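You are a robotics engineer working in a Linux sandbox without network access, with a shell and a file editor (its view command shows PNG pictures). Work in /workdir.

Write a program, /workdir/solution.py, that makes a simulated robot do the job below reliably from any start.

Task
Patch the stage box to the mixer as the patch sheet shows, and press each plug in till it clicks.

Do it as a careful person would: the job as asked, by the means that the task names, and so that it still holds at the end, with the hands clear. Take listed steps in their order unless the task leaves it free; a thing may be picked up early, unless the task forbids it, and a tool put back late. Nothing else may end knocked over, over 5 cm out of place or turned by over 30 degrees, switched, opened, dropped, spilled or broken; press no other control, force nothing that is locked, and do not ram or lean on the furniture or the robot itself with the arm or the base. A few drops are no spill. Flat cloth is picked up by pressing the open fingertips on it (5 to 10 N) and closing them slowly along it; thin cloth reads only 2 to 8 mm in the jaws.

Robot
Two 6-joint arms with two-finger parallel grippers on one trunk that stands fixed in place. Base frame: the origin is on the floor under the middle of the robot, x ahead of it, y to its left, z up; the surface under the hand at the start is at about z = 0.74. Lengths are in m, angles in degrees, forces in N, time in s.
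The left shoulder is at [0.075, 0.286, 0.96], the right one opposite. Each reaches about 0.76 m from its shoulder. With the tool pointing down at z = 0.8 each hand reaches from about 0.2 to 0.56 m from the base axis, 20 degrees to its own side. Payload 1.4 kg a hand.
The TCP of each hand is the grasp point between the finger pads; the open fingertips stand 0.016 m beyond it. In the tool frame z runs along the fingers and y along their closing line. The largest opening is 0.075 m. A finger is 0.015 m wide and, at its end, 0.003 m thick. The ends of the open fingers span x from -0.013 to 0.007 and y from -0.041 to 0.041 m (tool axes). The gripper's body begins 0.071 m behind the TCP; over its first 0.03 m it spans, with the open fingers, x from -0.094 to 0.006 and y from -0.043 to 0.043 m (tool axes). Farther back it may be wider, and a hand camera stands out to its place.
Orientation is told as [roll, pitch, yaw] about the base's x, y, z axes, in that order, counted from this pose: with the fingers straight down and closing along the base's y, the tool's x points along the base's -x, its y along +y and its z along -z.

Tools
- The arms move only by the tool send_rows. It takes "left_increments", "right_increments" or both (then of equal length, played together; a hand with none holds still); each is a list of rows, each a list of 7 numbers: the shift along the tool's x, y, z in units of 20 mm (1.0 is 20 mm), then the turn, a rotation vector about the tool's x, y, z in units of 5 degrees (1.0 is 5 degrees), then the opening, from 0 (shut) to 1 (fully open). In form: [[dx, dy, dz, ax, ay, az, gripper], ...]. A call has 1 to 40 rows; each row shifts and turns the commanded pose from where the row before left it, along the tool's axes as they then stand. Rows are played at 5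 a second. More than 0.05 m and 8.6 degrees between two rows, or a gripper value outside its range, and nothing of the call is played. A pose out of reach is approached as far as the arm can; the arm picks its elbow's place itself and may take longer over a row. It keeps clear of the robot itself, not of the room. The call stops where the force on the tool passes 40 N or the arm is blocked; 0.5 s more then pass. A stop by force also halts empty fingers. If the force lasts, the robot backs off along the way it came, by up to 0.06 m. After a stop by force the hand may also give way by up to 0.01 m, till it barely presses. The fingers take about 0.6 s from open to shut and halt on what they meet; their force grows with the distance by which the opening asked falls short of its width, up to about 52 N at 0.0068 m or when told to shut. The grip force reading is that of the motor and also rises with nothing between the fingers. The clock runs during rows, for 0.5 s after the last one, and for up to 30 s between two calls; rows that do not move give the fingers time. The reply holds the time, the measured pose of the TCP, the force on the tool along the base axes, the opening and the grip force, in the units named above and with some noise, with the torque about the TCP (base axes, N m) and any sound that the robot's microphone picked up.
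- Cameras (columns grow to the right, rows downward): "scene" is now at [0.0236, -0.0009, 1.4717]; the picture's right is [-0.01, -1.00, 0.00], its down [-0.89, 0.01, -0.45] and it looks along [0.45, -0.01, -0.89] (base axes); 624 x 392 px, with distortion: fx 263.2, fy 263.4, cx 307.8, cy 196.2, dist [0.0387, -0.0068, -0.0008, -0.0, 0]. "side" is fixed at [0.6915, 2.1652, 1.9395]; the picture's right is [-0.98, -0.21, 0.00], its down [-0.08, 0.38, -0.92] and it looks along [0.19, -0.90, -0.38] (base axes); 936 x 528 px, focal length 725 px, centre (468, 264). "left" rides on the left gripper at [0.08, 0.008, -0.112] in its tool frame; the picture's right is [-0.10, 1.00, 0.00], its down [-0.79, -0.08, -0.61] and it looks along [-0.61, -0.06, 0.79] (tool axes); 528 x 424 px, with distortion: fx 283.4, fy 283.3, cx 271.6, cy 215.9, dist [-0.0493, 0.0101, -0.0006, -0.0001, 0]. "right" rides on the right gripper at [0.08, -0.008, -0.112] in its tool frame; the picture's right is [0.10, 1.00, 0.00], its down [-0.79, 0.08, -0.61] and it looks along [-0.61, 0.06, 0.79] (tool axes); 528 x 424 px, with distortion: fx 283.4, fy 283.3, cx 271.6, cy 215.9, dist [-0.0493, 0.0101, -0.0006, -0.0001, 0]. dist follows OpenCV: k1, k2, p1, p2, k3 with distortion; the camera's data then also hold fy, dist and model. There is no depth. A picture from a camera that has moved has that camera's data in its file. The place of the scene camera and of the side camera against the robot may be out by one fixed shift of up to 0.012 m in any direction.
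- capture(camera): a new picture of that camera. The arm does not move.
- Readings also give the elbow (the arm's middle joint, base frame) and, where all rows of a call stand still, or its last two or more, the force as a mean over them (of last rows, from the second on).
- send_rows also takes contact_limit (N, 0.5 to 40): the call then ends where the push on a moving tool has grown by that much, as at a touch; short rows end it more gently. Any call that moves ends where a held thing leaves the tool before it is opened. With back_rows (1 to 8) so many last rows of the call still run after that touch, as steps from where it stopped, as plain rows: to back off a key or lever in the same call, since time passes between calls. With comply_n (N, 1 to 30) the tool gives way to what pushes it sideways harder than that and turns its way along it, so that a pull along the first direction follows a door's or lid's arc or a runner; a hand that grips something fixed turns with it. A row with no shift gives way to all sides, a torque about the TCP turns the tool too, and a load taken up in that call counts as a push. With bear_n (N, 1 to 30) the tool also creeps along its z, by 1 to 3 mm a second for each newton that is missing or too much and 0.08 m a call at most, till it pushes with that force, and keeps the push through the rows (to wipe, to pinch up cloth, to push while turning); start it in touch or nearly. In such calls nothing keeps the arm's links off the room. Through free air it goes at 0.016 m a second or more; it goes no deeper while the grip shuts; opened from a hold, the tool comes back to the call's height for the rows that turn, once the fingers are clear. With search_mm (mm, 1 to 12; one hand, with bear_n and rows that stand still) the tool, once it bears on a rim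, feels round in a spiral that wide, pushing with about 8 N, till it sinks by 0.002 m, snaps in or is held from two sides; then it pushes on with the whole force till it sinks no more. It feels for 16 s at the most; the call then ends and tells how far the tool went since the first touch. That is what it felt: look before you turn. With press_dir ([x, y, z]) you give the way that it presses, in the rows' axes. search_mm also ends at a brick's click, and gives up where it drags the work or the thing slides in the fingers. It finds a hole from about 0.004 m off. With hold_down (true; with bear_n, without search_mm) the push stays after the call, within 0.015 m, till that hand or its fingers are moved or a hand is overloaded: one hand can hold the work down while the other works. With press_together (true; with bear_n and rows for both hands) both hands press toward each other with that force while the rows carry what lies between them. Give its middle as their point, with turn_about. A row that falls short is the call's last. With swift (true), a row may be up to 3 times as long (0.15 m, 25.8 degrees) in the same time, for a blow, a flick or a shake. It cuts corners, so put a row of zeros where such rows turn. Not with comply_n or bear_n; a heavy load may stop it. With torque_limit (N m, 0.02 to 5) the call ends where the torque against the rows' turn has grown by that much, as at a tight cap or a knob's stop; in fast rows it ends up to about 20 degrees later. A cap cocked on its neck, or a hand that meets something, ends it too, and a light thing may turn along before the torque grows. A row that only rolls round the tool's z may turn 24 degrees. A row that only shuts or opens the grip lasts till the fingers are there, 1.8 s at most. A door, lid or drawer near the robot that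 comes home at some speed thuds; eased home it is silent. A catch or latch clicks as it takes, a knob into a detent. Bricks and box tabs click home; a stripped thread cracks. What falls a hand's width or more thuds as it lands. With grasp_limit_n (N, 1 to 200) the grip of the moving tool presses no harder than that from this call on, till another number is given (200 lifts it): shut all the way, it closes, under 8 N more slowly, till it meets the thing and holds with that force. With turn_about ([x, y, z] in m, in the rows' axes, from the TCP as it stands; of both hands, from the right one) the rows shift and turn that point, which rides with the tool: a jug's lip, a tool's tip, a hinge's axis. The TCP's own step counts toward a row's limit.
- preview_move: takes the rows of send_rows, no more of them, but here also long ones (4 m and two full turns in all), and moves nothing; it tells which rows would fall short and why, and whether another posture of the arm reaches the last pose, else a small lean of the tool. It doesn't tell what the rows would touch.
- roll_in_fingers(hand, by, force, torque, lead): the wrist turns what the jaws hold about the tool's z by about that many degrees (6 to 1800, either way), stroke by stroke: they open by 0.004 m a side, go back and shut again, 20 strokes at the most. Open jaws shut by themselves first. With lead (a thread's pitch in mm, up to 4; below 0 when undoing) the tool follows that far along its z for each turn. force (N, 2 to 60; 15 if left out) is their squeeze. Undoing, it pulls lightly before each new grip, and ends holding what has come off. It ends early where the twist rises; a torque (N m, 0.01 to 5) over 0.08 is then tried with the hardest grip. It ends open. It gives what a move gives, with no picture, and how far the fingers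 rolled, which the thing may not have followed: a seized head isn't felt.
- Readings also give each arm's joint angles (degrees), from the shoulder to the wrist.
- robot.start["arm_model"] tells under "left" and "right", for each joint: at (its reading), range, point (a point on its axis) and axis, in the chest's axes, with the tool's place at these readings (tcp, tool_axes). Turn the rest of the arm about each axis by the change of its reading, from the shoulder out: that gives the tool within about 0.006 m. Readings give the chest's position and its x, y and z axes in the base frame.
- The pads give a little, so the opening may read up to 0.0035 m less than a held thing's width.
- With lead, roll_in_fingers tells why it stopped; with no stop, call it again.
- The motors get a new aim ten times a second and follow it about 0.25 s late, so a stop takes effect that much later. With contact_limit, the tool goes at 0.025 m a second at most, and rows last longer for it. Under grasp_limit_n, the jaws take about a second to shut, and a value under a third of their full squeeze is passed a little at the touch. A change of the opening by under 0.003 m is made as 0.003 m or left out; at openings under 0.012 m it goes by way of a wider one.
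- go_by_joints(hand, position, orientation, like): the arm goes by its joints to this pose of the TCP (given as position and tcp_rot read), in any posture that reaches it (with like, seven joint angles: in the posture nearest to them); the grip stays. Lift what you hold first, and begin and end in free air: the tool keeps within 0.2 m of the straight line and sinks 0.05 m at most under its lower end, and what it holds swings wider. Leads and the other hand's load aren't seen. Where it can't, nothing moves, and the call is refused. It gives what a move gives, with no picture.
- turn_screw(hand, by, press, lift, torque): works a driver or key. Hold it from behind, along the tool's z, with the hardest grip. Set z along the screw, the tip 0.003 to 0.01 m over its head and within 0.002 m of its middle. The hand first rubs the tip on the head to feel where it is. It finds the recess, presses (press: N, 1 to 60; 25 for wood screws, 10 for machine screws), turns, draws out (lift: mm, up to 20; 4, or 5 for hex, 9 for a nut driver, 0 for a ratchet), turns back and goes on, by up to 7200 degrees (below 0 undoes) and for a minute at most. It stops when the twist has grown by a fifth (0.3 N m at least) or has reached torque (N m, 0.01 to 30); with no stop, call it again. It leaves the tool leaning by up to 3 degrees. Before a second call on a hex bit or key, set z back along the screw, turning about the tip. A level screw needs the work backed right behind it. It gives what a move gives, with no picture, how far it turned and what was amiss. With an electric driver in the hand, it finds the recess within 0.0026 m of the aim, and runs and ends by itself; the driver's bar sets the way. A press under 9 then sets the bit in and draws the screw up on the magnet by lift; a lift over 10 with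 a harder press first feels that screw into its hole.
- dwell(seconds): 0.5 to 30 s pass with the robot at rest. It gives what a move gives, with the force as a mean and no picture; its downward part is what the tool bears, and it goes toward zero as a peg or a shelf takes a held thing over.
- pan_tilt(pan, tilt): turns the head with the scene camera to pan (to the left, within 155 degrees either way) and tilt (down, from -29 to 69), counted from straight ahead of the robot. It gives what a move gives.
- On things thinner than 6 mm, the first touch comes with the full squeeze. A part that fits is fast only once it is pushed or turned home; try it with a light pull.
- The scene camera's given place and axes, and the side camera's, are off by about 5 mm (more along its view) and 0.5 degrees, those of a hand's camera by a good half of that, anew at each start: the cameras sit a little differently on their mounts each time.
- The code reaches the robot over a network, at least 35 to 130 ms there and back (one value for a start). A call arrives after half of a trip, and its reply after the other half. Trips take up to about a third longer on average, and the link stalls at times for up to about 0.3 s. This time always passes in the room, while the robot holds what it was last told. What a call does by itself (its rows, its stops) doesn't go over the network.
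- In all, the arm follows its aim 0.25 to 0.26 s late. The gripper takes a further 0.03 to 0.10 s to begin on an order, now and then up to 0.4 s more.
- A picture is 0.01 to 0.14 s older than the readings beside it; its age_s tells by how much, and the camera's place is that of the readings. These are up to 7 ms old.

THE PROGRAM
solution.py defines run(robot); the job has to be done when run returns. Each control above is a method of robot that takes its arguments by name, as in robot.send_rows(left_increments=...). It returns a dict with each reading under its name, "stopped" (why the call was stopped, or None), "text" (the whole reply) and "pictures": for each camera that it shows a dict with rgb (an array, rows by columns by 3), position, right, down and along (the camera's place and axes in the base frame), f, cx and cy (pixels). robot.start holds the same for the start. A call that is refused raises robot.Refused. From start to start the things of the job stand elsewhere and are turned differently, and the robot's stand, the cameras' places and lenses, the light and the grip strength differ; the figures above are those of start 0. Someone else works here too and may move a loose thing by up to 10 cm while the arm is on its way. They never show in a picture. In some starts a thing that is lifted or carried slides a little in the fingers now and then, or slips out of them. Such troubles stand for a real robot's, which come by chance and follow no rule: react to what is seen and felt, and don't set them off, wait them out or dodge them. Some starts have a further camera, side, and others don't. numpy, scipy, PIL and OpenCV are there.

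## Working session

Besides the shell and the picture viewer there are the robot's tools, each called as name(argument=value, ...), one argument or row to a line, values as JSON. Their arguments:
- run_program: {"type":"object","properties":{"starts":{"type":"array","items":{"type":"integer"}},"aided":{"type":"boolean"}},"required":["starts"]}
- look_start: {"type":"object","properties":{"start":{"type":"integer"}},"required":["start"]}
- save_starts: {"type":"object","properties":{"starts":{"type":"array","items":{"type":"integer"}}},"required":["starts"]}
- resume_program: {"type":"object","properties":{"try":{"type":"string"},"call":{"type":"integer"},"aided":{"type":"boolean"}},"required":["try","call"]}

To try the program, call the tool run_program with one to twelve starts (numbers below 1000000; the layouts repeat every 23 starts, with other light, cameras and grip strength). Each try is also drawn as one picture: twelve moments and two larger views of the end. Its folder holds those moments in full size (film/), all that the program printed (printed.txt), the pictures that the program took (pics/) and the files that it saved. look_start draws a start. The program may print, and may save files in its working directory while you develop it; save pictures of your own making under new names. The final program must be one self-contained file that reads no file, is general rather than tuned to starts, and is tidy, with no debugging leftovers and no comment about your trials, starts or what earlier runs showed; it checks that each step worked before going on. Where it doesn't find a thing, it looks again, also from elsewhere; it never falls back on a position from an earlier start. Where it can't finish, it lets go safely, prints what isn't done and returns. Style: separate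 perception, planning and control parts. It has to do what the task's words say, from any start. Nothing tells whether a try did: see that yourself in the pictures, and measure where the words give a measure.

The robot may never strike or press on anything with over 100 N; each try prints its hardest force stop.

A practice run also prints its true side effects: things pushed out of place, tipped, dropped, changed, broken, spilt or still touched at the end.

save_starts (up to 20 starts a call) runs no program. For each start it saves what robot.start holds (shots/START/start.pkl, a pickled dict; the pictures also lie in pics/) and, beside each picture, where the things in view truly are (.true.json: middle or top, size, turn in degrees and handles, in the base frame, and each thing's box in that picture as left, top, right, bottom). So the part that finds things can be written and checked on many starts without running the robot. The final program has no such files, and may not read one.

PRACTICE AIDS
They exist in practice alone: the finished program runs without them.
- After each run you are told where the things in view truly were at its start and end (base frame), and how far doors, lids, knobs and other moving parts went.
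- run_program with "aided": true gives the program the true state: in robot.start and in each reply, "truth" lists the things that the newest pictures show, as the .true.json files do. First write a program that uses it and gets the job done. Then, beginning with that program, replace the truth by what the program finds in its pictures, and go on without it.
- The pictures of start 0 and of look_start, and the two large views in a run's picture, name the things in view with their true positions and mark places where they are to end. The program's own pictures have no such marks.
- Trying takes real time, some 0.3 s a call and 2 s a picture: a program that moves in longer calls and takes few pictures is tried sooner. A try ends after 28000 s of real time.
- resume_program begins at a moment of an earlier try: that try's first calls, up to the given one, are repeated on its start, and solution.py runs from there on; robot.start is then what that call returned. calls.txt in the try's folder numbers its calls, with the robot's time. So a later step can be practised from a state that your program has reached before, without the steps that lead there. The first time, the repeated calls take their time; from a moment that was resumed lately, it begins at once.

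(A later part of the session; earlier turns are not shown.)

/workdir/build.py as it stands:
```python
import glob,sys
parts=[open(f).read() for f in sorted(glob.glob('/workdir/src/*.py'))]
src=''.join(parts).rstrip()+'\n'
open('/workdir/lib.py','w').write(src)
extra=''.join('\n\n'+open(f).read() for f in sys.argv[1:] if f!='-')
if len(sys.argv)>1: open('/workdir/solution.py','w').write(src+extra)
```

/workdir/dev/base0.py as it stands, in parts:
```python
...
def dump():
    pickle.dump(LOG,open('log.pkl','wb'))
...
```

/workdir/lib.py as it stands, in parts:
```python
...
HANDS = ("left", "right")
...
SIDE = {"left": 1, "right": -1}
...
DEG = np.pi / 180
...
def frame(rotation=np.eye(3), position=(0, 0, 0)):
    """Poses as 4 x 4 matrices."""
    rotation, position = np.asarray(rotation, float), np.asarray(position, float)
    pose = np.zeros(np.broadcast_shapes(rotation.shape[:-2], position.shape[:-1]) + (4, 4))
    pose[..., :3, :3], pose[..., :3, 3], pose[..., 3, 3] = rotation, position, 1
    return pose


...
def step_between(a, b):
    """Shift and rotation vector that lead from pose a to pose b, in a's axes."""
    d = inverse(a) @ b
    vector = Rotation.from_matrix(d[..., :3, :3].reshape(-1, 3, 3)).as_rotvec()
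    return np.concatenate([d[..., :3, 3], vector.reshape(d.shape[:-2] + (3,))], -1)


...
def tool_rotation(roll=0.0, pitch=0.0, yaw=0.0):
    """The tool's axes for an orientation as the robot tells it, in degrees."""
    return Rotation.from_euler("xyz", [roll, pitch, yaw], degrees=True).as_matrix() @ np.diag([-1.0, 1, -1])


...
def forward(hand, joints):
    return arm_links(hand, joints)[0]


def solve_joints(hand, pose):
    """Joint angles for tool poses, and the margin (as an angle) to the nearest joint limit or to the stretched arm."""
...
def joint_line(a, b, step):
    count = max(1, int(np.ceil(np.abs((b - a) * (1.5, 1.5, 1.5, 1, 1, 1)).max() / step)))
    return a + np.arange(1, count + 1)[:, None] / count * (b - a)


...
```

View /workdir/start0/pics/000_scene.png

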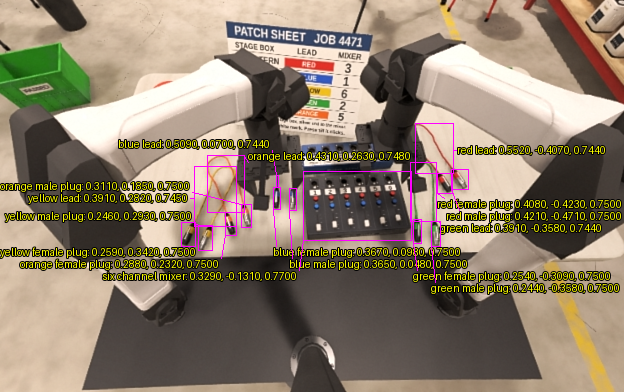

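View /workdir/start0/pics/000_side.png

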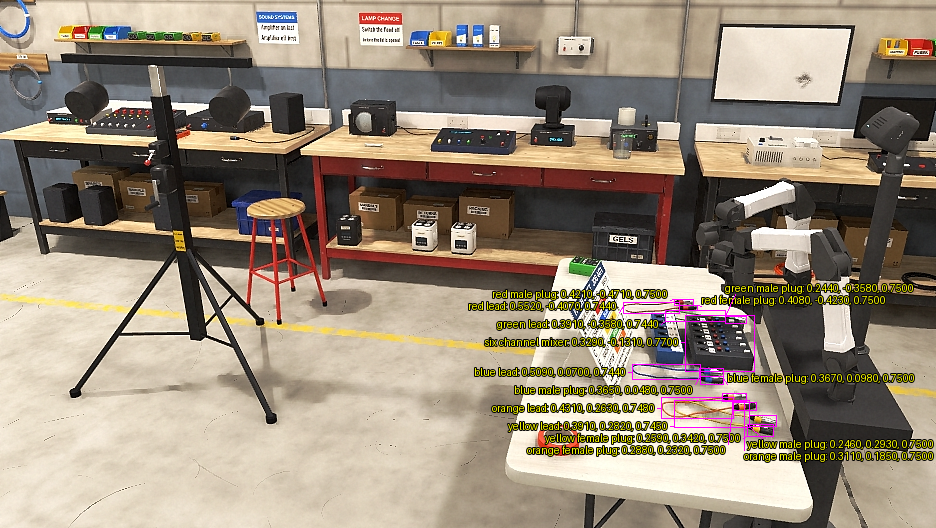

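```bash
cd /workdir; cat > dev/x_fric.py <<'EOF'
import pickle
np.set_printoptions(precision=2,suppress=True,linewidth=200)
def run(robot):
    last=[robot.start]
    def rp(h): return frame(tool_rotation(*last[0][h+'_tcp_rot']),last[0][h+'_position'])
    print(robot.start['text'][:1500]); print([k for k in robot.start])
    log=[]
    for h in HANDS:
        aim=[rp(h)];qa=[solve_joints(h,aim[0])[0]]
        def go(q,hold=0,tag=''):
            poses=forward(h,joint_line(qa[0],q,4*DEG))
            st=step_between(np.concatenate([aim[0][None],poses[:-1]]),poses)/np.r_[[.02]*3,[5*DEG]*3]
            rows=[list(map(float,s))+[1.0] for s in st]+[[0]*6+[1.0]]*hold
            last[0]=robot.send_rows(**{h+'_increments':rows});aim[0]=poses[-1];qa[0]=q
            qr=solve_joints(h,rp(h))[0]
            log.append((h,tag,q,qr,last[0][h+'_contact_force'],last[0][h+'_ft_torque']))
            return qr
        q0=solve_joints(h,frame(tool_rotation(0,-32,0),[0.42,0.2*SIDE[h],0.93]))[0]
        go(q0)
        rng=np.random.default_rng(1)
        # sweep all joints together, slowly
        for d in list(np.r_[np.arange(0,1.6,.25),np.arange(1.25,-1.6,-.25),np.arange(-1.25,.1,.25)]):
            qr=go(q0+d*DEG,tag='sweep');print(h,'%.2f'%d,(qr-q0)/DEG,(qr-qa[0])/DEG,last[0][h+'_contact_force'])
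        for k in range(30):
            d=rng.normal(0,1,6)*[0.5,1.5,5][k%3]
            qp=qa[0];qr=go(q0+d*DEG,tag='rand');o='%s %s'%((qa[0]-qp)/DEG,(qr-qa[0])/DEG)
            if k%3==2:
                qr=go(qa[0],hold=5,tag='hold');o+=' hold %s'%((qr-qa[0])/DEG)
            print(h,o)
    pickle.dump(log,open('log.pkl','wb'))
EOF
python3 build.py dev/x_fric.py
```

```text
(no output)
```

run_program(
  starts=[0],
)

```text
start 0: the program ran to its end; ended at 145 s after 132 calls; force stops 0; side effects: none; picture: runs/008_start0/film.png
truly, at the start (base frame, m): red lead middle [0.552, -0.407, 0.744]; red female plug middle [0.408, -0.423, 0.75], turned 101.0 degrees; red male plug middle [0.421, -0.471, 0.75], turned -52.0 degrees; blue lead middle [0.509, 0.07, 0.744]; blue female plug middle [0.367, 0.098, 0.75], turned -86.0 degrees; blue male plug middle [0.365, 0.048, 0.75], turned 72.0 degrees; yellow lead middle [0.391, 0.282, 0.745]; yellow female plug middle [0.259, 0.342, 0.75], turned -106.0 degrees; yellow male plug middle [0.246, 0.293, 0.75], turned -107.0 degrees; green lead middle [0.391, -0.358, 0.744]; green female plug middle [0.254, -0.309, 0.75], turned -94.0 degrees; green male plug middle [0.244, -0.358, 0.75], turned -83.0 degrees; orange lead middle [0.431, 0.263, 0.748]; orange female plug middle [0.288, 0.232, 0.75], turned 8.0 degrees; orange male plug middle [0.311, 0.185, 0.75], turned -71.0 degrees; six channel mixer middle [0.329, -0.131, 0.77], turned -87.0 degrees
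truly, at the end (base frame, m): red lead middle [0.552, -0.407, 0.744]; red female plug middle [0.408, -0.423, 0.75], turned 101.0 degrees; red male plug middle [0.421, -0.471, 0.75], turned -52.0 degrees; blue lead middle [0.509, 0.07, 0.744]; blue female plug middle [0.367, 0.098, 0.75], turned -86.0 degrees; blue male plug middle [0.365, 0.048, 0.75], turned 72.0 degrees; yellow lead middle [0.391, 0.282, 0.745]; yellow female plug middle [0.259, 0.342, 0.75], turned -106.0 degrees; yellow male plug middle [0.246, 0.293, 0.75], turned -107.0 degrees; green lead middle [0.391, -0.358, 0.744]; green female plug middle [0.254, -0.309, 0.75], turned -94.0 degrees; green male plug middle [0.244, -0.358, 0.75], turned -83.0 degrees; orange lead middle [0.431, 0.263, 0.748]; orange female plug middle [0.288, 0.232, 0.75], turned 8.0 degrees; orange male plug middle [0.311, 0.185, 0.75], turned -71.0 degrees; stage box middle [0.498, -0.125, 0.766], turned -86.0 degrees
-0.33 -0.18] [0.44 0.49 0.02 0.15 0.07 0.28]
right [14.66 -2.73 -1.63 10.85  2.91  2.99] [-0.09  0.75 -0.16 -0.21 -0.1  -0.27] hold [-0.1   0.77 -0.16 -0.21 -0.06 -0.19]
right [-10.85   4.74   1.97 -10.16  -3.85  -3.66] [-0.09 -0.05 -0.64  0.57 -0.04 -0.16]
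right [ 0.15 -0.59 -0.23  0.09  0.67 -0.42] [-0.07  0.55 -0.42  0.66 -0.05  0.09]
right [ 3.08  5.87  1.75 -4.23  3.6  -1.75] [ 0.05 -0.14 -0.4   0.96 -0.02  0.44] hold [-0.02 -0.17 -0.4   0.96 -0.1   0.29]
right [-2.53 -4.99 -1.15  4.08 -4.28  2.35] [ 0.18  0.07  0.54 -0.11  0.61 -0.27]
right [-0.36  0.95 -1.93 -1.65  0.92 -0.54] [ 0.33 -0.62  0.7   0.12  0.06  0.12]
right [ 1.1   3.39 -6.77  2.93  5.82 -0.79] [ 0.12 -0.22  0.2  -0.06  0.02  0.18] hold [ 0.02 -0.26  0.18 -0.05 -0.14  0.09]
right [-1.58 -3.42  8.37 -0.82 -6.3   0.75] [ 0.55  0.24 -0.29  0.34  0.52  0.04]
right [ 0.24 -1.04  1.04 -0.16 -2.27 -1.05] [ 0.13  0.18 -0.16  0.26  0.05  0.22]
right [ 4.58  4.07 -4.36 -0.3   4.67  4.13] [ 0.06 -0.12  0.1   0.02 -0.22 -0.12] hold [ 0.05 -0.13  0.09  0.03 -0.23 -0.14]
right [-3.98 -3.27  3.15 -0.12 -1.7  -3.47] [ 0.37  0.41 -0.39  0.29  0.47  0.42]
right [-0.65 -0.08 -2.09  0.63 -1.5   2.42] [ 0.36  0.4  -0.23  0.25  0.25 -0.27]
right [-0.42  3.3   8.23  1.42 -3.4  -8.87] [ 0.28 -0.24 -0.61  0.47  0.27  0.4 ] hold [ 0.34 -0.25 -0.55  0.41  0.26  0.36]
right [ 1.5  -3.4  -6.44 -1.84  4.28  8.  ] [ 0.   -0.03  0.49  0.5   0.13  0.  ]
right [-0.83  0.08 -0.73  0.63 -1.46  0.57] [ 0.43 -0.08  0.28 -0.11  0.35  0.05]
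right [  7.57  -7.64 -11.26   2.38  14.29  -6.  ] [-0.47  0.34 -0.02  0.02 -0.55 -0.07] hold [-0.44  0.36 -0.06  0.07 -0.43 -0.04]
right [ -8.25   7.92  11.91  -3.34 -12.91   5.27] [-0.   -0.09 -0.75  0.68  0.14 -0.63]
right [ 0.02  0.12  0.16 -1.01 -0.31 -1.69] [ 0.06 -0.09 -0.67  0.74  0.16 -0.15]
right [ 0.64 -6.04 -5.2   8.55  0.21  1.16] [-0.38  0.4  -0.13 -0.02 -0.06 -0.37] hold [-0.28  0.45 -0.12 -0.06  0.03 -0.37]
right [ 0.22  5.41  5.35 -7.07  0.41 -0.31] [-0.18 -0.03 -0.61  0.57 -0.03  0.02]
right [ 0.99 -0.68 -1.47 -1.56 -0.73  3.02] [-0.29  0.35  0.46  0.45 -0.01 -0.42]
right [-7.13  1.69 -9.11  1.34  5.08 -3.62] [ 0.3  -0.06 -0.24  0.24 -0.34  0.1 ] hold [ 0.11 -0.11 -0.23  0.28 -0.37  0.18]
right [ 5.56 -0.68 11.04  0.34 -3.51  1.29] [-0.28  0.37 -0.39  0.05  0.08 -0.22]
right [-0.57 -0.3  -0.46 -0.17 -1.03  0.16] [ 0.06  0.4  -0.    0.25  0.37  0.06]
right [-7.47  4.34 -2.76 -6.03  3.23  6.33] [-0.13 -0.06 -0.24  0.34 -0.38 -0.25] hold [-0.09 -0.11 -0.21  0.3  -0.28 -0.31]
```

```bash
cd /workdir; head -100 runs/008_start0/printed.txt | cut -c1-220
```

```text
clock: 0.0
left_position: [0.2643, 0.0668, 0.9785]
left_tcp_rot: [-0.6, 0.0, -0.1]
left_contact_force: [0.8, 0.7, -0.4]
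left_ft_torque: [-0.03, 0.02, 0.01]
left_gripper_width: 0.075
left_grip_force: 0.1
left_joint angles: [43.0, 14.7, 0.0, 88.4, 76.6, 89.5, 42.9]
left_elbow: [0.124, 0.241, 1.215]
right_position: [0.2947, -0.1586, 0.9778]
right_tcp_rot: [0.5, -0.3, -0.2]
right_contact_force: [0.0, -0.3, 0.3]
right_ft_torque: [0.02, 0.02, 0.01]
right_gripper_width: 0.075
right_grip_force: 0.0
right_joint angles: [26.7, 8.4, 0.0, 96.1, 75.1, 89.6, 26.9]
right_elbow: [0.1121, -0.2742, 1.2211]
chest position: [0.0001, 0.0, 0.9601]
chest axes: [[1.0, -0.0002, 0.0], [0.0002, 1.0, 0.0], [0.0, 0.0, 1.0]]
head pan, tilt: [-0.7, 63.5]
['stopped', 'text', 'clock', 'left_position', 'left_tcp_rot', 'left_contact_force', 'left_ft_torque', 'left_gripper_width', 'left_grip_force', 'left_joint angles', 'left_elbow', 'right_position', 'right_tcp_rot', 'right_
left 0.00 [ 0.28  0.41 -0.52  0.68 -0.21  0.33] [ 0.28  0.41 -0.52  0.68 -0.21  0.33] [1.7, -1.0, -0.1]
left 0.25 [ 0.46  0.39 -0.09  0.53 -0.04  0.27] [ 0.21  0.14 -0.34  0.28 -0.29  0.02] [-1.4, 0.5, 0.4]
left 0.50 [0.47 0.37 0.07 0.51 0.36 0.64] [-0.03 -0.13 -0.43  0.01 -0.14  0.14] [4.2, -1.5, 2.6]
left 0.75 [0.52 0.55 0.75 0.6  0.38 0.58] [-0.23 -0.2   0.   -0.15 -0.37 -0.17] [0.7, 0.4, 0.2]
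left 1.00 [0.8  1.04 0.81 1.17 0.62 0.65] [-0.2   0.04 -0.19  0.17 -0.38 -0.35] [-2.8, 1.7, -0.9]
left 1.25 [1.28 1.05 1.25 0.99 1.1  1.29] [ 0.03 -0.2  -0.   -0.26 -0.15  0.04] [0.8, 0.9, 0.7]
left 1.50 [1.3  1.15 1.66 1.24 1.15 1.33] [-0.2  -0.35  0.16 -0.26 -0.35 -0.17] [0.4, -1.2, 0.9]
left 1.25 [1.26 1.2  1.48 1.33 1.09 1.21] [ 0.01 -0.05  0.23  0.08 -0.16 -0.04] [2.1, 0.7, -0.8]
left 1.00 [1.17 1.18 1.25 1.21 0.89 0.98] [ 0.17  0.18  0.25  0.21 -0.11 -0.02] [-4.7, 2.5, -1.9]
left 0.75 [0.82 1.13 0.72 0.89 0.71 0.8 ] [ 0.07  0.38 -0.03  0.14 -0.04  0.05] [1.2, 0.0, 0.8]
left 0.50 [0.59 0.82 0.72 0.54 0.62 0.75] [0.09 0.32 0.22 0.04 0.12 0.25] [1.3, -1.2, 0.7]
left 0.25 [0.33 0.66 0.54 0.44 0.24 0.2 ] [ 0.08  0.41  0.29  0.19 -0.01 -0.05] [-1.1, -0.7, -1.3]
left 0.00 [0.24 0.54 0.03 0.27 0.37 0.26] [0.24 0.54 0.03 0.27 0.37 0.26] [-0.4, 0.9, -0.8]
left -0.25 [ 0.01  0.26 -0.09 -0.26  0.07 -0.26] [ 0.26  0.51  0.16 -0.01  0.32 -0.01] [1.6, 0.5, 0.3]
left -0.50 [-0.33  0.17 -0.71 -0.24 -0.18 -0.4 ] [ 0.17  0.67 -0.21  0.26  0.32  0.1 ] [-3.6, -1.1, -3.3]
left -0.75 [-0.47 -0.2  -0.91 -0.41 -0.16 -0.48] [ 0.28  0.55 -0.16  0.34  0.59  0.27] [2.3, -1.4, 0.0]
left -1.00 [-0.89 -0.48 -1.16 -0.53 -1.11 -0.85] [ 0.11  0.52 -0.16  0.47 -0.11  0.15] [4.8, -3.6, 0.1]
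left -1.25 [-0.98 -0.83 -1.08 -1.28 -0.98 -0.77] [ 0.27  0.42  0.17 -0.03  0.27  0.48] [-0.8, 0.5, -2.4]
left -1.50 [-1.36 -1.03 -1.14 -1.57 -1.55 -1.41] [ 0.14  0.47  0.36 -0.07 -0.05  0.09] [-5.1, 2.0, -3.0]
left -1.25 [-1.29 -1.   -1.24 -1.49 -1.51 -1.36] [-0.04  0.25  0.01 -0.24 -0.26 -0.11] [-0.2, -0.3, 0.3]
left -1.00 [-1.16 -0.99 -0.93 -1.54 -1.25 -1.29] [-0.16  0.01  0.07 -0.54 -0.25 -0.29] [0.6, -0.4, 1.9]
left -0.75 [-0.73 -0.8  -0.83 -0.87 -0.76 -0.69] [ 0.02 -0.05 -0.08 -0.12 -0.01  0.06] [5.4, -0.6, 1.2]
left -0.50 [-0.5  -0.45 -0.7  -0.5  -0.66 -0.52] [-0.    0.05 -0.2   0.   -0.16 -0.02] [0.2, 0.7, 0.7]
left -0.25 [-0.26 -0.55  0.13 -0.77 -0.51 -0.5 ] [-0.01 -0.3   0.38 -0.52 -0.26 -0.25] [1.9, -0.5, 1.2]
left 0.00 [-0.19 -0.06  0.09 -0.21 -0.27 -0.19] [-0.19 -0.06  0.09 -0.21 -0.27 -0.19] [-0.6, 0.5, 0.2]
left [ 0.17  0.41  0.17 -0.65  0.45  0.22] [-0.31 -0.21 -0.03  0.38 -0.64 -0.33]
left [-0.98  0.46  0.38  1.09 -0.41  0.6 ] [ 0.3  -0.36 -0.13 -0.13 -0.12 -0.2 ]
left [-2.88 -1.69 -2.96  2.55  0.16 -2.28] [ 0.52  0.55 -0.    0.03 -0.05  0.27] hold [ 0.41  0.39  0.08 -0.1  -0.05  0.32]
left [ 3.29  0.69  2.41 -3.13  0.45  1.97] [ 0.07 -0.28  0.15  0.05  0.03  0.01]
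left [-3.68 -2.7  -0.27 -0.5  -0.33 -0.18] [ 0.05  0.5   0.41 -0.38 -0.07  0.02]
left [14.66 -2.73 -1.63 10.85  2.91  2.99] [-0.15 -0.2   0.68 -0.82 -0.37 -0.02] hold [-0.08 -0.07  0.55 -0.54 -0.16  0.  ]
left [-10.85   4.74   1.97 -10.16  -3.85  -3.66] [ 0.14 -0.08 -0.29  0.53  0.23  0.24]
left [ 0.15 -0.59 -0.23  0.09  0.67 -0.42] [ 0.15  0.46 -0.07  0.01  0.01  0.12]
left [ 3.08  5.87  1.75 -4.23  3.6  -1.75] [-0.13 -0.1  -0.26  0.08 -0.26  0.18] hold [-0.17 -0.09 -0.24  0.02 -0.33  0.06]
left [-2.53 -4.99 -1.15  4.08 -4.28  2.35] [ 0.04  0.16  0.38 -0.45 -0.13 -0.37]
left [-0.36  0.95 -1.93 -1.65  0.92 -0.54] [ 0.19 -0.38  0.09  0.24 -0.07 -0.04]
left [ 1.1   3.39 -6.77  2.93  5.82 -0.79] [-0.17 -0.3  -0.09  0.19 -0.38 -0.  ] hold [-0.2  -0.29 -0.11  0.21 -0.3  -0.02]
left [-1.58 -3.42  8.37 -0.82 -6.3   0.75] [-0.    0.48 -0.23  0.11  0.   -0.09]
left [ 0.24 -1.04  1.04 -0.16 -2.27 -1.05] [-0.22  0.19 -0.21  0.18 -0.   -0.1 ]
left [ 4.58  4.07 -4.36 -0.3   4.67  4.13] [ 0.05 -0.15 -0.    0.29 -0.11 -0.02] hold [ 0.04 -0.17 -0.    0.29 -0.17 -0.12]
left [-3.98 -3.27  3.15 -0.12 -1.7  -3.47] [ 0.41  0.44 -0.37  0.25  0.49  0.45]
left [-0.65 -0.08 -2.09  0.63 -1.5   2.42] [-0.02  0.28 -0.24  0.36  0.2  -0.34]
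left [-0.42  3.3   8.23  1.42 -3.4  -8.87] [-0.1  -0.43  0.34  0.03 -0.18 -0.13] hold [ 0.01 -0.42  0.3   0.09 -0.01  0.07]
left [ 1.5  -3.4  -6.44 -1.84  4.28  8.  ] [-0.31  0.32  0.42  0.1  -0.32 -0.46]
left [-0.83  0.08 -0.73  0.63 -1.46  0.57] [ 0.11  0.11  0.73 -0.37  0.17 -0.16]
left [  7.57  -7.64 -11.26   2.38  14.29  -6.  ] [-0.33  0.49 -0.05 -0.08 -0.57  0.09] hold [-0.37  0.47 -0.01 -0.11 -0.6   0.07]
left [ -8.25   7.92  11.91  -3.34 -12.91   5.27] [-0.1  -0.57 -0.12  0.54  0.15 -0.46]
left [ 0.02  0.12  0.16 -1.01 -0.31 -1.69] [-0.07 -0.58 -0.07  0.44  0.21 -0.03]
left [ 0.64 -6.04 -5.2   8.55  0.21  1.16] [-0.39  0.41  0.27 -0.05 -0.15 -0.14] hold [-0.4   0.41  0.33 -0.11 -0.22 -0.24]
left [ 0.22  5.41  5.35 -7.07  0.41 -0.31] [-0.39 -0.42  0.    0.18 -0.25 -0.1 ]
left [ 0.99 -0.68 -1.47 -1.56 -0.73  3.02] [-0.26  0.26  0.69  0.12  0.08 -0.27]
left [-7.13  1.69 -9.11  1.34  5.08 -3.62] [ 0.29 -0.24  0.5  -0.47 -0.1   0.28] hold [ 0.28 -0.28  0.51 -0.46 -0.2   0.27]
left [ 5.56 -0.68 11.04  0.34 -3.51  1.29] [ 0.13  0.16 -0.14  0.13  0.53  0.07]
left [-0.57 -0.3  -0.46 -0.17 -1.03  0.16] [ 0.44  0.37  0.01  0.44  0.25 -0.02]
left [-7.47  4.34 -2.76 -6.03  3.23  6.33] [ 0.11 -0.62  0.56  0.33 -0.41 -0.4 ] hold [ 0.11 -0.63  0.55  0.35 -0.41 -0.4 ]
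right 0.00 [ 0.19  0.24 -0.31  0.82 -0.31  0.11] [ 0.19  0.24 -0.31  0.82 -0.31  0.11] [1.2, 1.6, 0.0]
right 0.25 [ 0.46  0.29 -0.28  0.79  0.23  0.35] [ 0.21  0.04 -0.53  0.54 -0.02  0.1 ] [0.9, -0.3, 1.7]
right 0.50 [0.6  0.43 0.39 0.45 0.38 0.38] [ 0.1  -0.07 -0.11 -0.05 -0.12 -0.12] [-0.9, -0.9, -0.2]
right 0.75 [0.5  0.6  0.52 0.94 0.53 0.76] [-0.25 -0.15 -0.23  0.19 -0.22  0.01] [0.7, 1.5, 0.5]
right 1.00 [0.92 0.65 0.62 0.87 0.83 0.79] [-0.08 -0.35 -0.38 -0.13 -0.17 -0.21] [1.2, -0.3, 2.8]
right 1.25 [1.13 1.07 0.93 1.25 0.98 1.06] [-0.12 -0.18 -0.32 -0.   -0.27 -0.19] [1.6, -1.6, 3.0]
right 1.50 [1.43 1.26 1.36 1.42 1.17 1.19] [-0.07 -0.24 -0.14 -0.08 -0.33 -0.31] [-4.6, -1.9, -1.2]
right 1.25 [1.2  1.33 1.44 1.19 1.23 1.23] [-0.05  0.08  0.19 -0.06 -0.02 -0.02] [-3.9, -0.6, -1.9]
right 1.00 [1.44 1.27 0.75 1.38 1.15 1.27] [ 0.44  0.27 -0.25  0.38  0.15  0.27] [5.6, 0.9, 0.0]
right 0.75 [1.01 1.03 0.74 0.87 1.05 1.12] [ 0.26  0.28 -0.01  0.12  0.3   0.37] [0.3, 0.6, 0.8]
right 0.50 [0.69 0.65 0.67 0.58 0.72 0.47] [ 0.19  0.15  0.17  0.08  0.22 -0.03] [-0.1, 0.7, -0.3]
right 0.25 [0.52 0.59 0.43 0.45 0.7  0.51] [0.27 0.34 0.18 0.2  0.45 0.26] [1.2, 0.5, -1.0]
right 0.00 [ 0.2   0.42 -0.09  0.45  0.15  0.21] [ 0.2   0.42 -0.09  0.45  0.15  0.21] [3.8, 4.1, 1.0]
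right -0.25 [-0.04  0.34 -0.6   0.4   0.1   0.07] [ 0.21  0.59 -0.35  0.65  0.35  0.32] [-1.4, -0.3, -2.8]
right -0.50 [-0.28  0.01 -0.59 -0.   -0.2  -0.33] [ 0.22  0.51 -0.09  0.5   0.3   0.17] [-1.0, -0.3, -1.7]
right -0.75 [-0.44 -0.48 -0.87 -0.33 -0.42 -0.65] [ 0.31  0.27 -0.12  0.42  0.33  0.1 ] [2.8, 2.6, 1.4]
right -1.00 [-0.77 -0.58 -1.03 -0.45 -0.28 -0.65] [ 0.23  0.42 -0.03  0.55  0.72  0.35] [-0.8, 0.2, -1.6]
right -1.25 [-1.05 -0.92 -1.43 -0.86 -0.67 -1.08] [ 0.2   0.33 -0.18  0.39  0.58  0.17] [5.8, 4.3, 1.7]
right -1.50 [-1.3  -1.27 -1.4  -1.19 -1.17 -1.38] [0.2  0.23 0.1  0.31 0.33 0.12] [1.2, 1.6, -5.0]
right -1.25 [-1.14 -1.3  -1.19 -1.45 -1.08 -1.44] [ 0.11 -0.05  0.06 -0.2   0.17 -0.19] [5.6, 1.2, 1.8]
right -1.00 [-1.2  -1.19 -0.69 -1.19 -0.94 -1.09] [-0.2  -0.19  0.31 -0.19  0.06 -0.09] [-5.2, -1.4, -2.3]
right -0.75 [-0.78 -1.25 -0.52 -0.83 -0.75 -1.16] [-0.03 -0.5   0.23 -0.08 -0.   -0.41] [-3.8, -3.6, -2.3]
right -0.50 [-0.58 -1.03 -0.36 -0.67 -0.66 -0.74] [-0.08 -0.53  0.14 -0.17 -0.16 -0.24] [-0.6, 0.2, 0.9]
right -0.25 [-0.42 -0.71 -0.1  -0.62 -0.64 -0.67] [-0.17 -0.46  0.15 -0.37 -0.39 -0.42] [0.3, -0.9, -0.1]
```

```bash
cd /workdir; cat > t19.py <<'EOF'
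from lib import *
import pickle
np.set_printoptions(precision=2,suppress=True,linewidth=200)
L=pickle.load(open('runs/008_start0/log.pkl','rb'))
for h in HANDS:
    l=[x for x in L if x[0]==h]
    qa=np.array([x[2] for x in l]);qr=np.array([x[3] for x in l]);tag=np.array([x[1] for x in l])
    A,R=forward(h,qa),forward(h,qr)
    e=(R[:,:3,3]-A[:,:3,3])*1000
    dp=np.diff(A[:,:3,3],axis=0,prepend=A[:1,:3,3])*1000
    print(h,'rms pos',e.std(0),e.mean(0))
    for k in range(len(l)):
        if h=='left': print(tag[k],dp[k],e[k],step_between(A[k],R[k])[3:]/DEG)
    for w in (0.1,0.2,0.3,0.4):
        lag=np.zeros(6);S=[]
        for k in range(len(l)):
            if k: lag=np.clip(lag-(qa[k]-qa[k-1]),-w*DEG,w*DEG)
            S.append(lag/(w*DEG))
        S=np.array(S)[2:];E=(qr-qa)[2:]
        co=np.array([np.polyfit(S[:,j],E[:,j],1) for j in range(6)])
        pred=qa[2:]+S*co[:,0]+co[:,1]
        print(w,co[:,0]/DEG,co[:,1]/DEG,(pred-qr[2:]).std(0)/DEG,((forward(h,pred)-R[2:])[:,:3,3]*1000).std(0))
EOF
python3 t19.py
```

```text
left rms pos [1.27 1.32 2.39] [-0.55 -0.25 -0.93]
 [0. 0. 0.] [-0.7 -2.5 -0.3] [ 0.3  0.6 -0. ]
sweep [0. 0. 0.] [-0.9 -2.5 -0.6] [ 0.2  0.6 -0. ]
sweep [-2.55 -0.31 -3.28] [-0.05 -2.29  0.58] [0.36 0.15 0.17]
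sweep [-2.57 -0.28 -3.24] [ 2.12 -1.01  3.21] [ 0.27 -0.49 -0.26]
sweep [-2.6  -0.25 -3.2 ] [0.82 0.24 1.31] [ 0.34 -0.23 -0.09]
sweep [-2.62 -0.22 -3.15] [0.34 0.36 0.46] [0.26 0.13 0.18]
sweep [-2.64 -0.19 -3.11] [ 0.98 -1.06  1.48] [ 0.29 -0.39 -0.1 ]
sweep [-2.67 -0.16 -3.07] [0.55 0.2  1.45] [ 0.37 -0.32 -0.1 ]
sweep [2.67 0.16 3.07] [-1.62  0.04 -1.12] [0.09 0.3  0.1 ]
sweep [2.64 0.19 3.11] [-2.56 -0.54 -2.74] [0.01 0.63 0.28]
sweep [2.62 0.22 3.15] [-0.78 -0.36 -2.29] [-0.06  0.47  0.1 ]
sweep [2.6  0.25 3.2 ] [-1.48  0.09 -3.19] [-0.23  0.51 -0.08]
sweep [2.57 0.28 3.24] [-2.55  0.31 -4.42] [-0.19  0.85  0.27]
sweep [2.55 0.31 3.28] [-1.6 -0.2 -3.8] [-0.45  0.7   0.09]
sweep [2.52 0.34 3.32] [-1.22 -0.44 -4.02] [-0.34  0.55  0.34]
sweep [2.49 0.37 3.36] [-0.31 -0.21 -3.27] [-0.4   0.6   0.16]
sweep [2.46 0.4  3.4 ] [-0.78 -0.11 -2.97] [-0.6   0.56  0.07]
sweep [2.43 0.43 3.44] [-1.41 -0.74 -3.11] [-0.04  0.82  0.06]
sweep [2.4  0.46 3.47] [-1.02 -1.1  -3.58] [-0.25  0.47 -0.18]
sweep [2.37 0.49 3.51] [-1.79 -0.69 -5.09] [-0.05  0.75  0.13]
sweep [-2.37 -0.49 -3.51] [ 0.68 -0.6  -1.28] [0.22 0.08 0.07]
sweep [-2.4  -0.46 -3.47] [1.79 0.06 0.39] [ 0.26 -0.38  0.09]
sweep [-2.43 -0.43 -3.44] [ 0.82 -0.51  1.03] [ 0.09 -0.24 -0.08]
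sweep [-2.46 -0.4  -3.4 ] [ 0.79 -0.71  0.83] [ 0.19 -0.1   0.  ]
sweep [-2.49 -0.37 -3.36] [ 0.08 -0.54  0.38] [ 0.35 -0.35  0.17]
sweep [-2.52 -0.34 -3.32] [0.5 0.5 0.1] [ 0.2 -0.1  0. ]
rand [ 1.48 -0.46 -2.4 ] [-1.08  0.76  0.8 ] [0.42 0.29 0.09]
rand [-4.97  6.53 -6.67] [ 0.79 -2.47  3.07] [ 0.43 -0.55  0.35]
rand [ 9.66 18.83 23.59] [-0.98 -3.6  -3.43] [0.19 0.55 0.26]
hold [0. 0. 0.] [-0.68 -3.   -2.73] [0.18 0.36 0.09]
rand [ -4.46 -21.19 -13.39] [-0.92 -0.11  0.76] [ 0.03 -0.08  0.03]
rand [ 9.29 21.6  19.12] [-0.71 -0.4  -4.95] [-0.05  0.52  0.11]
rand [-58.48 -69.38   9.94] [ 0.07 -0.22 -1.79] [ 0.38 -0.19 -0.18]
hold [0. 0. 0.] [-0.33  0.18 -2.09] [ 0.13  0.   -0.08]
rand [ 47.23  44.32 -25.82] [-0.65 -0.23  1.42] [-0.19  0.09 -0.1 ]
rand [1.24 0.93 5.02] [-0.09 -1.07 -2.39] [-0.03  0.37  0.07]
rand [  0.53  -9.19 -38.89] [ 1.17 -0.47  1.8 ] [ 0.25 -0.19 -0.36]
hold [0. 0. 0.] [ 1.27 -0.37  1.7 ] [ 0.3  -0.2  -0.27]
rand [-4.71  4.28 30.04] [-0.42 -0.26 -2.54] [0.12 0.12 0.42]
rand [16.37  0.35  8.23] [-1.59 -1.01  1.43] [ 0.18 -0.03  0.19]
rand [21.31  3.07 15.53] [-0.2   0.22  2.1 ] [ 0.31 -0.09 -0.19]
hold [0. 0. 0.] [-0.1   0.62  2.1 ] [ 0.21 -0.09 -0.19]
rand [-36.45   3.75 -28.03] [ 0.45 -0.03 -1.77] [-0.1   0.34  0.14]
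rand [-6.08 -5.78  0.25] [ 0.63  1.35 -0.22] [-0.15  0.15 -0.07]
rand [ 14.75 -26.33   1.07] [-1.22 -0.22  0.5 ] [0.09 0.17 0.09]
hold [0. 0. 0.] [-1.22 -0.22  0.6 ] [0.15 0.16 0.17]
rand [-6.42 28.05  2.22] [ 0.3  -1.77 -0.82] [-0.33  0.17 -0.05]
rand [ 7.64 -4.44 11.38] [-0.14  1.07 -0.9 ] [-0.32  0.32  0.38]
rand [-53.1   16.06 -65.17] [-1.44  0.62  0.67] [ 0.15 -0.03  0.03]
hold [0. 0. 0.] [-1.54  0.32  0.77] [ 0.01 -0.03 -0.06]
rand [ 44.92 -17.56  56.17] [-2.26  2.27 -4.6 ] [-0.07  0.89  0.33]
rand [1.43 0.35 2.51] [-2.2   0.62 -4.31] [-0.24  0.4   0.31]
rand [ 24.49 -16.84 123.32] [ 1.51  0.06 -3.13] [ 0.25  0.48 -0.16]
hold [0. 0. 0.] [ 1.51  0.26 -3.23] [ 0.25  0.48 -0.16]
rand [ -21.88   25.42 -127.09] [-0.91  1.75  3.45] [-0.15 -0.19  0.35]
rand [ 2.76 -0.61 -0.17] [-0.77  1.35  3.42] [-0.19 -0.26 -0.06]
rand [-9.65 -1.57 54.47] [-0.22  2.33 -4.15] [-0.24  0.64 -0.07]
hold [0. 0. 0.] [-0.22  2.33 -4.35] [-0.18  0.64  0.01]
rand [  2.59  -0.89 -53.57] [-0.01  2.02  2.23] [ 0.09 -0.16 -0.27]
rand [ 10.47 -15.04  15.41] [-3.09  3.36 -5.98] [-0.55  0.96  0.22]
rand [47.86 56.71 44.87] [-0.75 -2.55 -0.65] [ 0.35 -0.17 -0.12]
hold [0. 0. 0.] [-0.85 -2.75 -0.45] [ 0.45 -0.17 -0.12]
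rand [-59.62 -35.32 -64.9 ] [ 0.27  0.58 -0.25] [-0.48  0.    0.07]
rand [ 3.25 -0.35  4.49] [-2.48 -1.47 -2.94] [-0.23  0.72  0.53]
rand [46.14 46.46 -0.72] [-4.02 -1.03  0.09] [0.35 0.4  0.54]
hold [0. 0. 0.] [-4.02 -1.03  0.19] [0.35 0.4  0.54]
0.1 [0.15 0.29 0.13 0.17 0.19 0.14] [ 0.01  0.06  0.06  0.03 -0.07 -0.03] [0.16 0.2  0.25 0.24 0.18 0.16] [0.96 0.99 1.22]
0.2 [0.15 0.3  0.14 0.17 0.2  0.14] [ 0.01  0.06  0.07  0.03 -0.08 -0.02] [0.16 0.19 0.25 0.24 0.18 0.16] [0.97 0.98 1.11]
0.3 [0.15 0.31 0.14 0.16 0.21 0.15] [ 0.01  0.06  0.07  0.03 -0.07 -0.02] [0.16 0.18 0.25 0.24 0.18 0.16] [1.   0.95 1.08]
0.4 [0.15 0.32 0.14 0.16 0.21 0.15] [ 0.    0.06  0.07  0.03 -0.07 -0.02] [0.17 0.18 0.25 0.25 0.18 0.16] [1.05 0.95 1.11]
right rms pos [1.41 1.31 2.39] [-0.38  0.33 -0.15]
0.1 [0.15 0.29 0.13 0.18 0.21 0.18] [ 0.07  0.07 -0.14  0.22  0.06  0.  ] [0.17 0.18 0.27 0.25 0.19 0.17] [1.05 1.1  1.01]
0.2 [0.16 0.3  0.14 0.19 0.22 0.18] [ 0.07  0.07 -0.13  0.22  0.05  0.01] [0.17 0.17 0.27 0.24 0.18 0.17] [1.04 1.07 0.96]
0.3 [0.16 0.3  0.15 0.19 0.23 0.18] [ 0.07  0.07 -0.13  0.22  0.06  0.01] [0.17 0.17 0.26 0.24 0.17 0.18] [1.03 1.04 0.93]
0.4 [0.16 0.3  0.15 0.2  0.24 0.18] [ 0.06  0.07 -0.13  0.22  0.06  0.01] [0.17 0.18 0.26 0.25 0.17 0.18] [1.02 1.03 0.96]
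```

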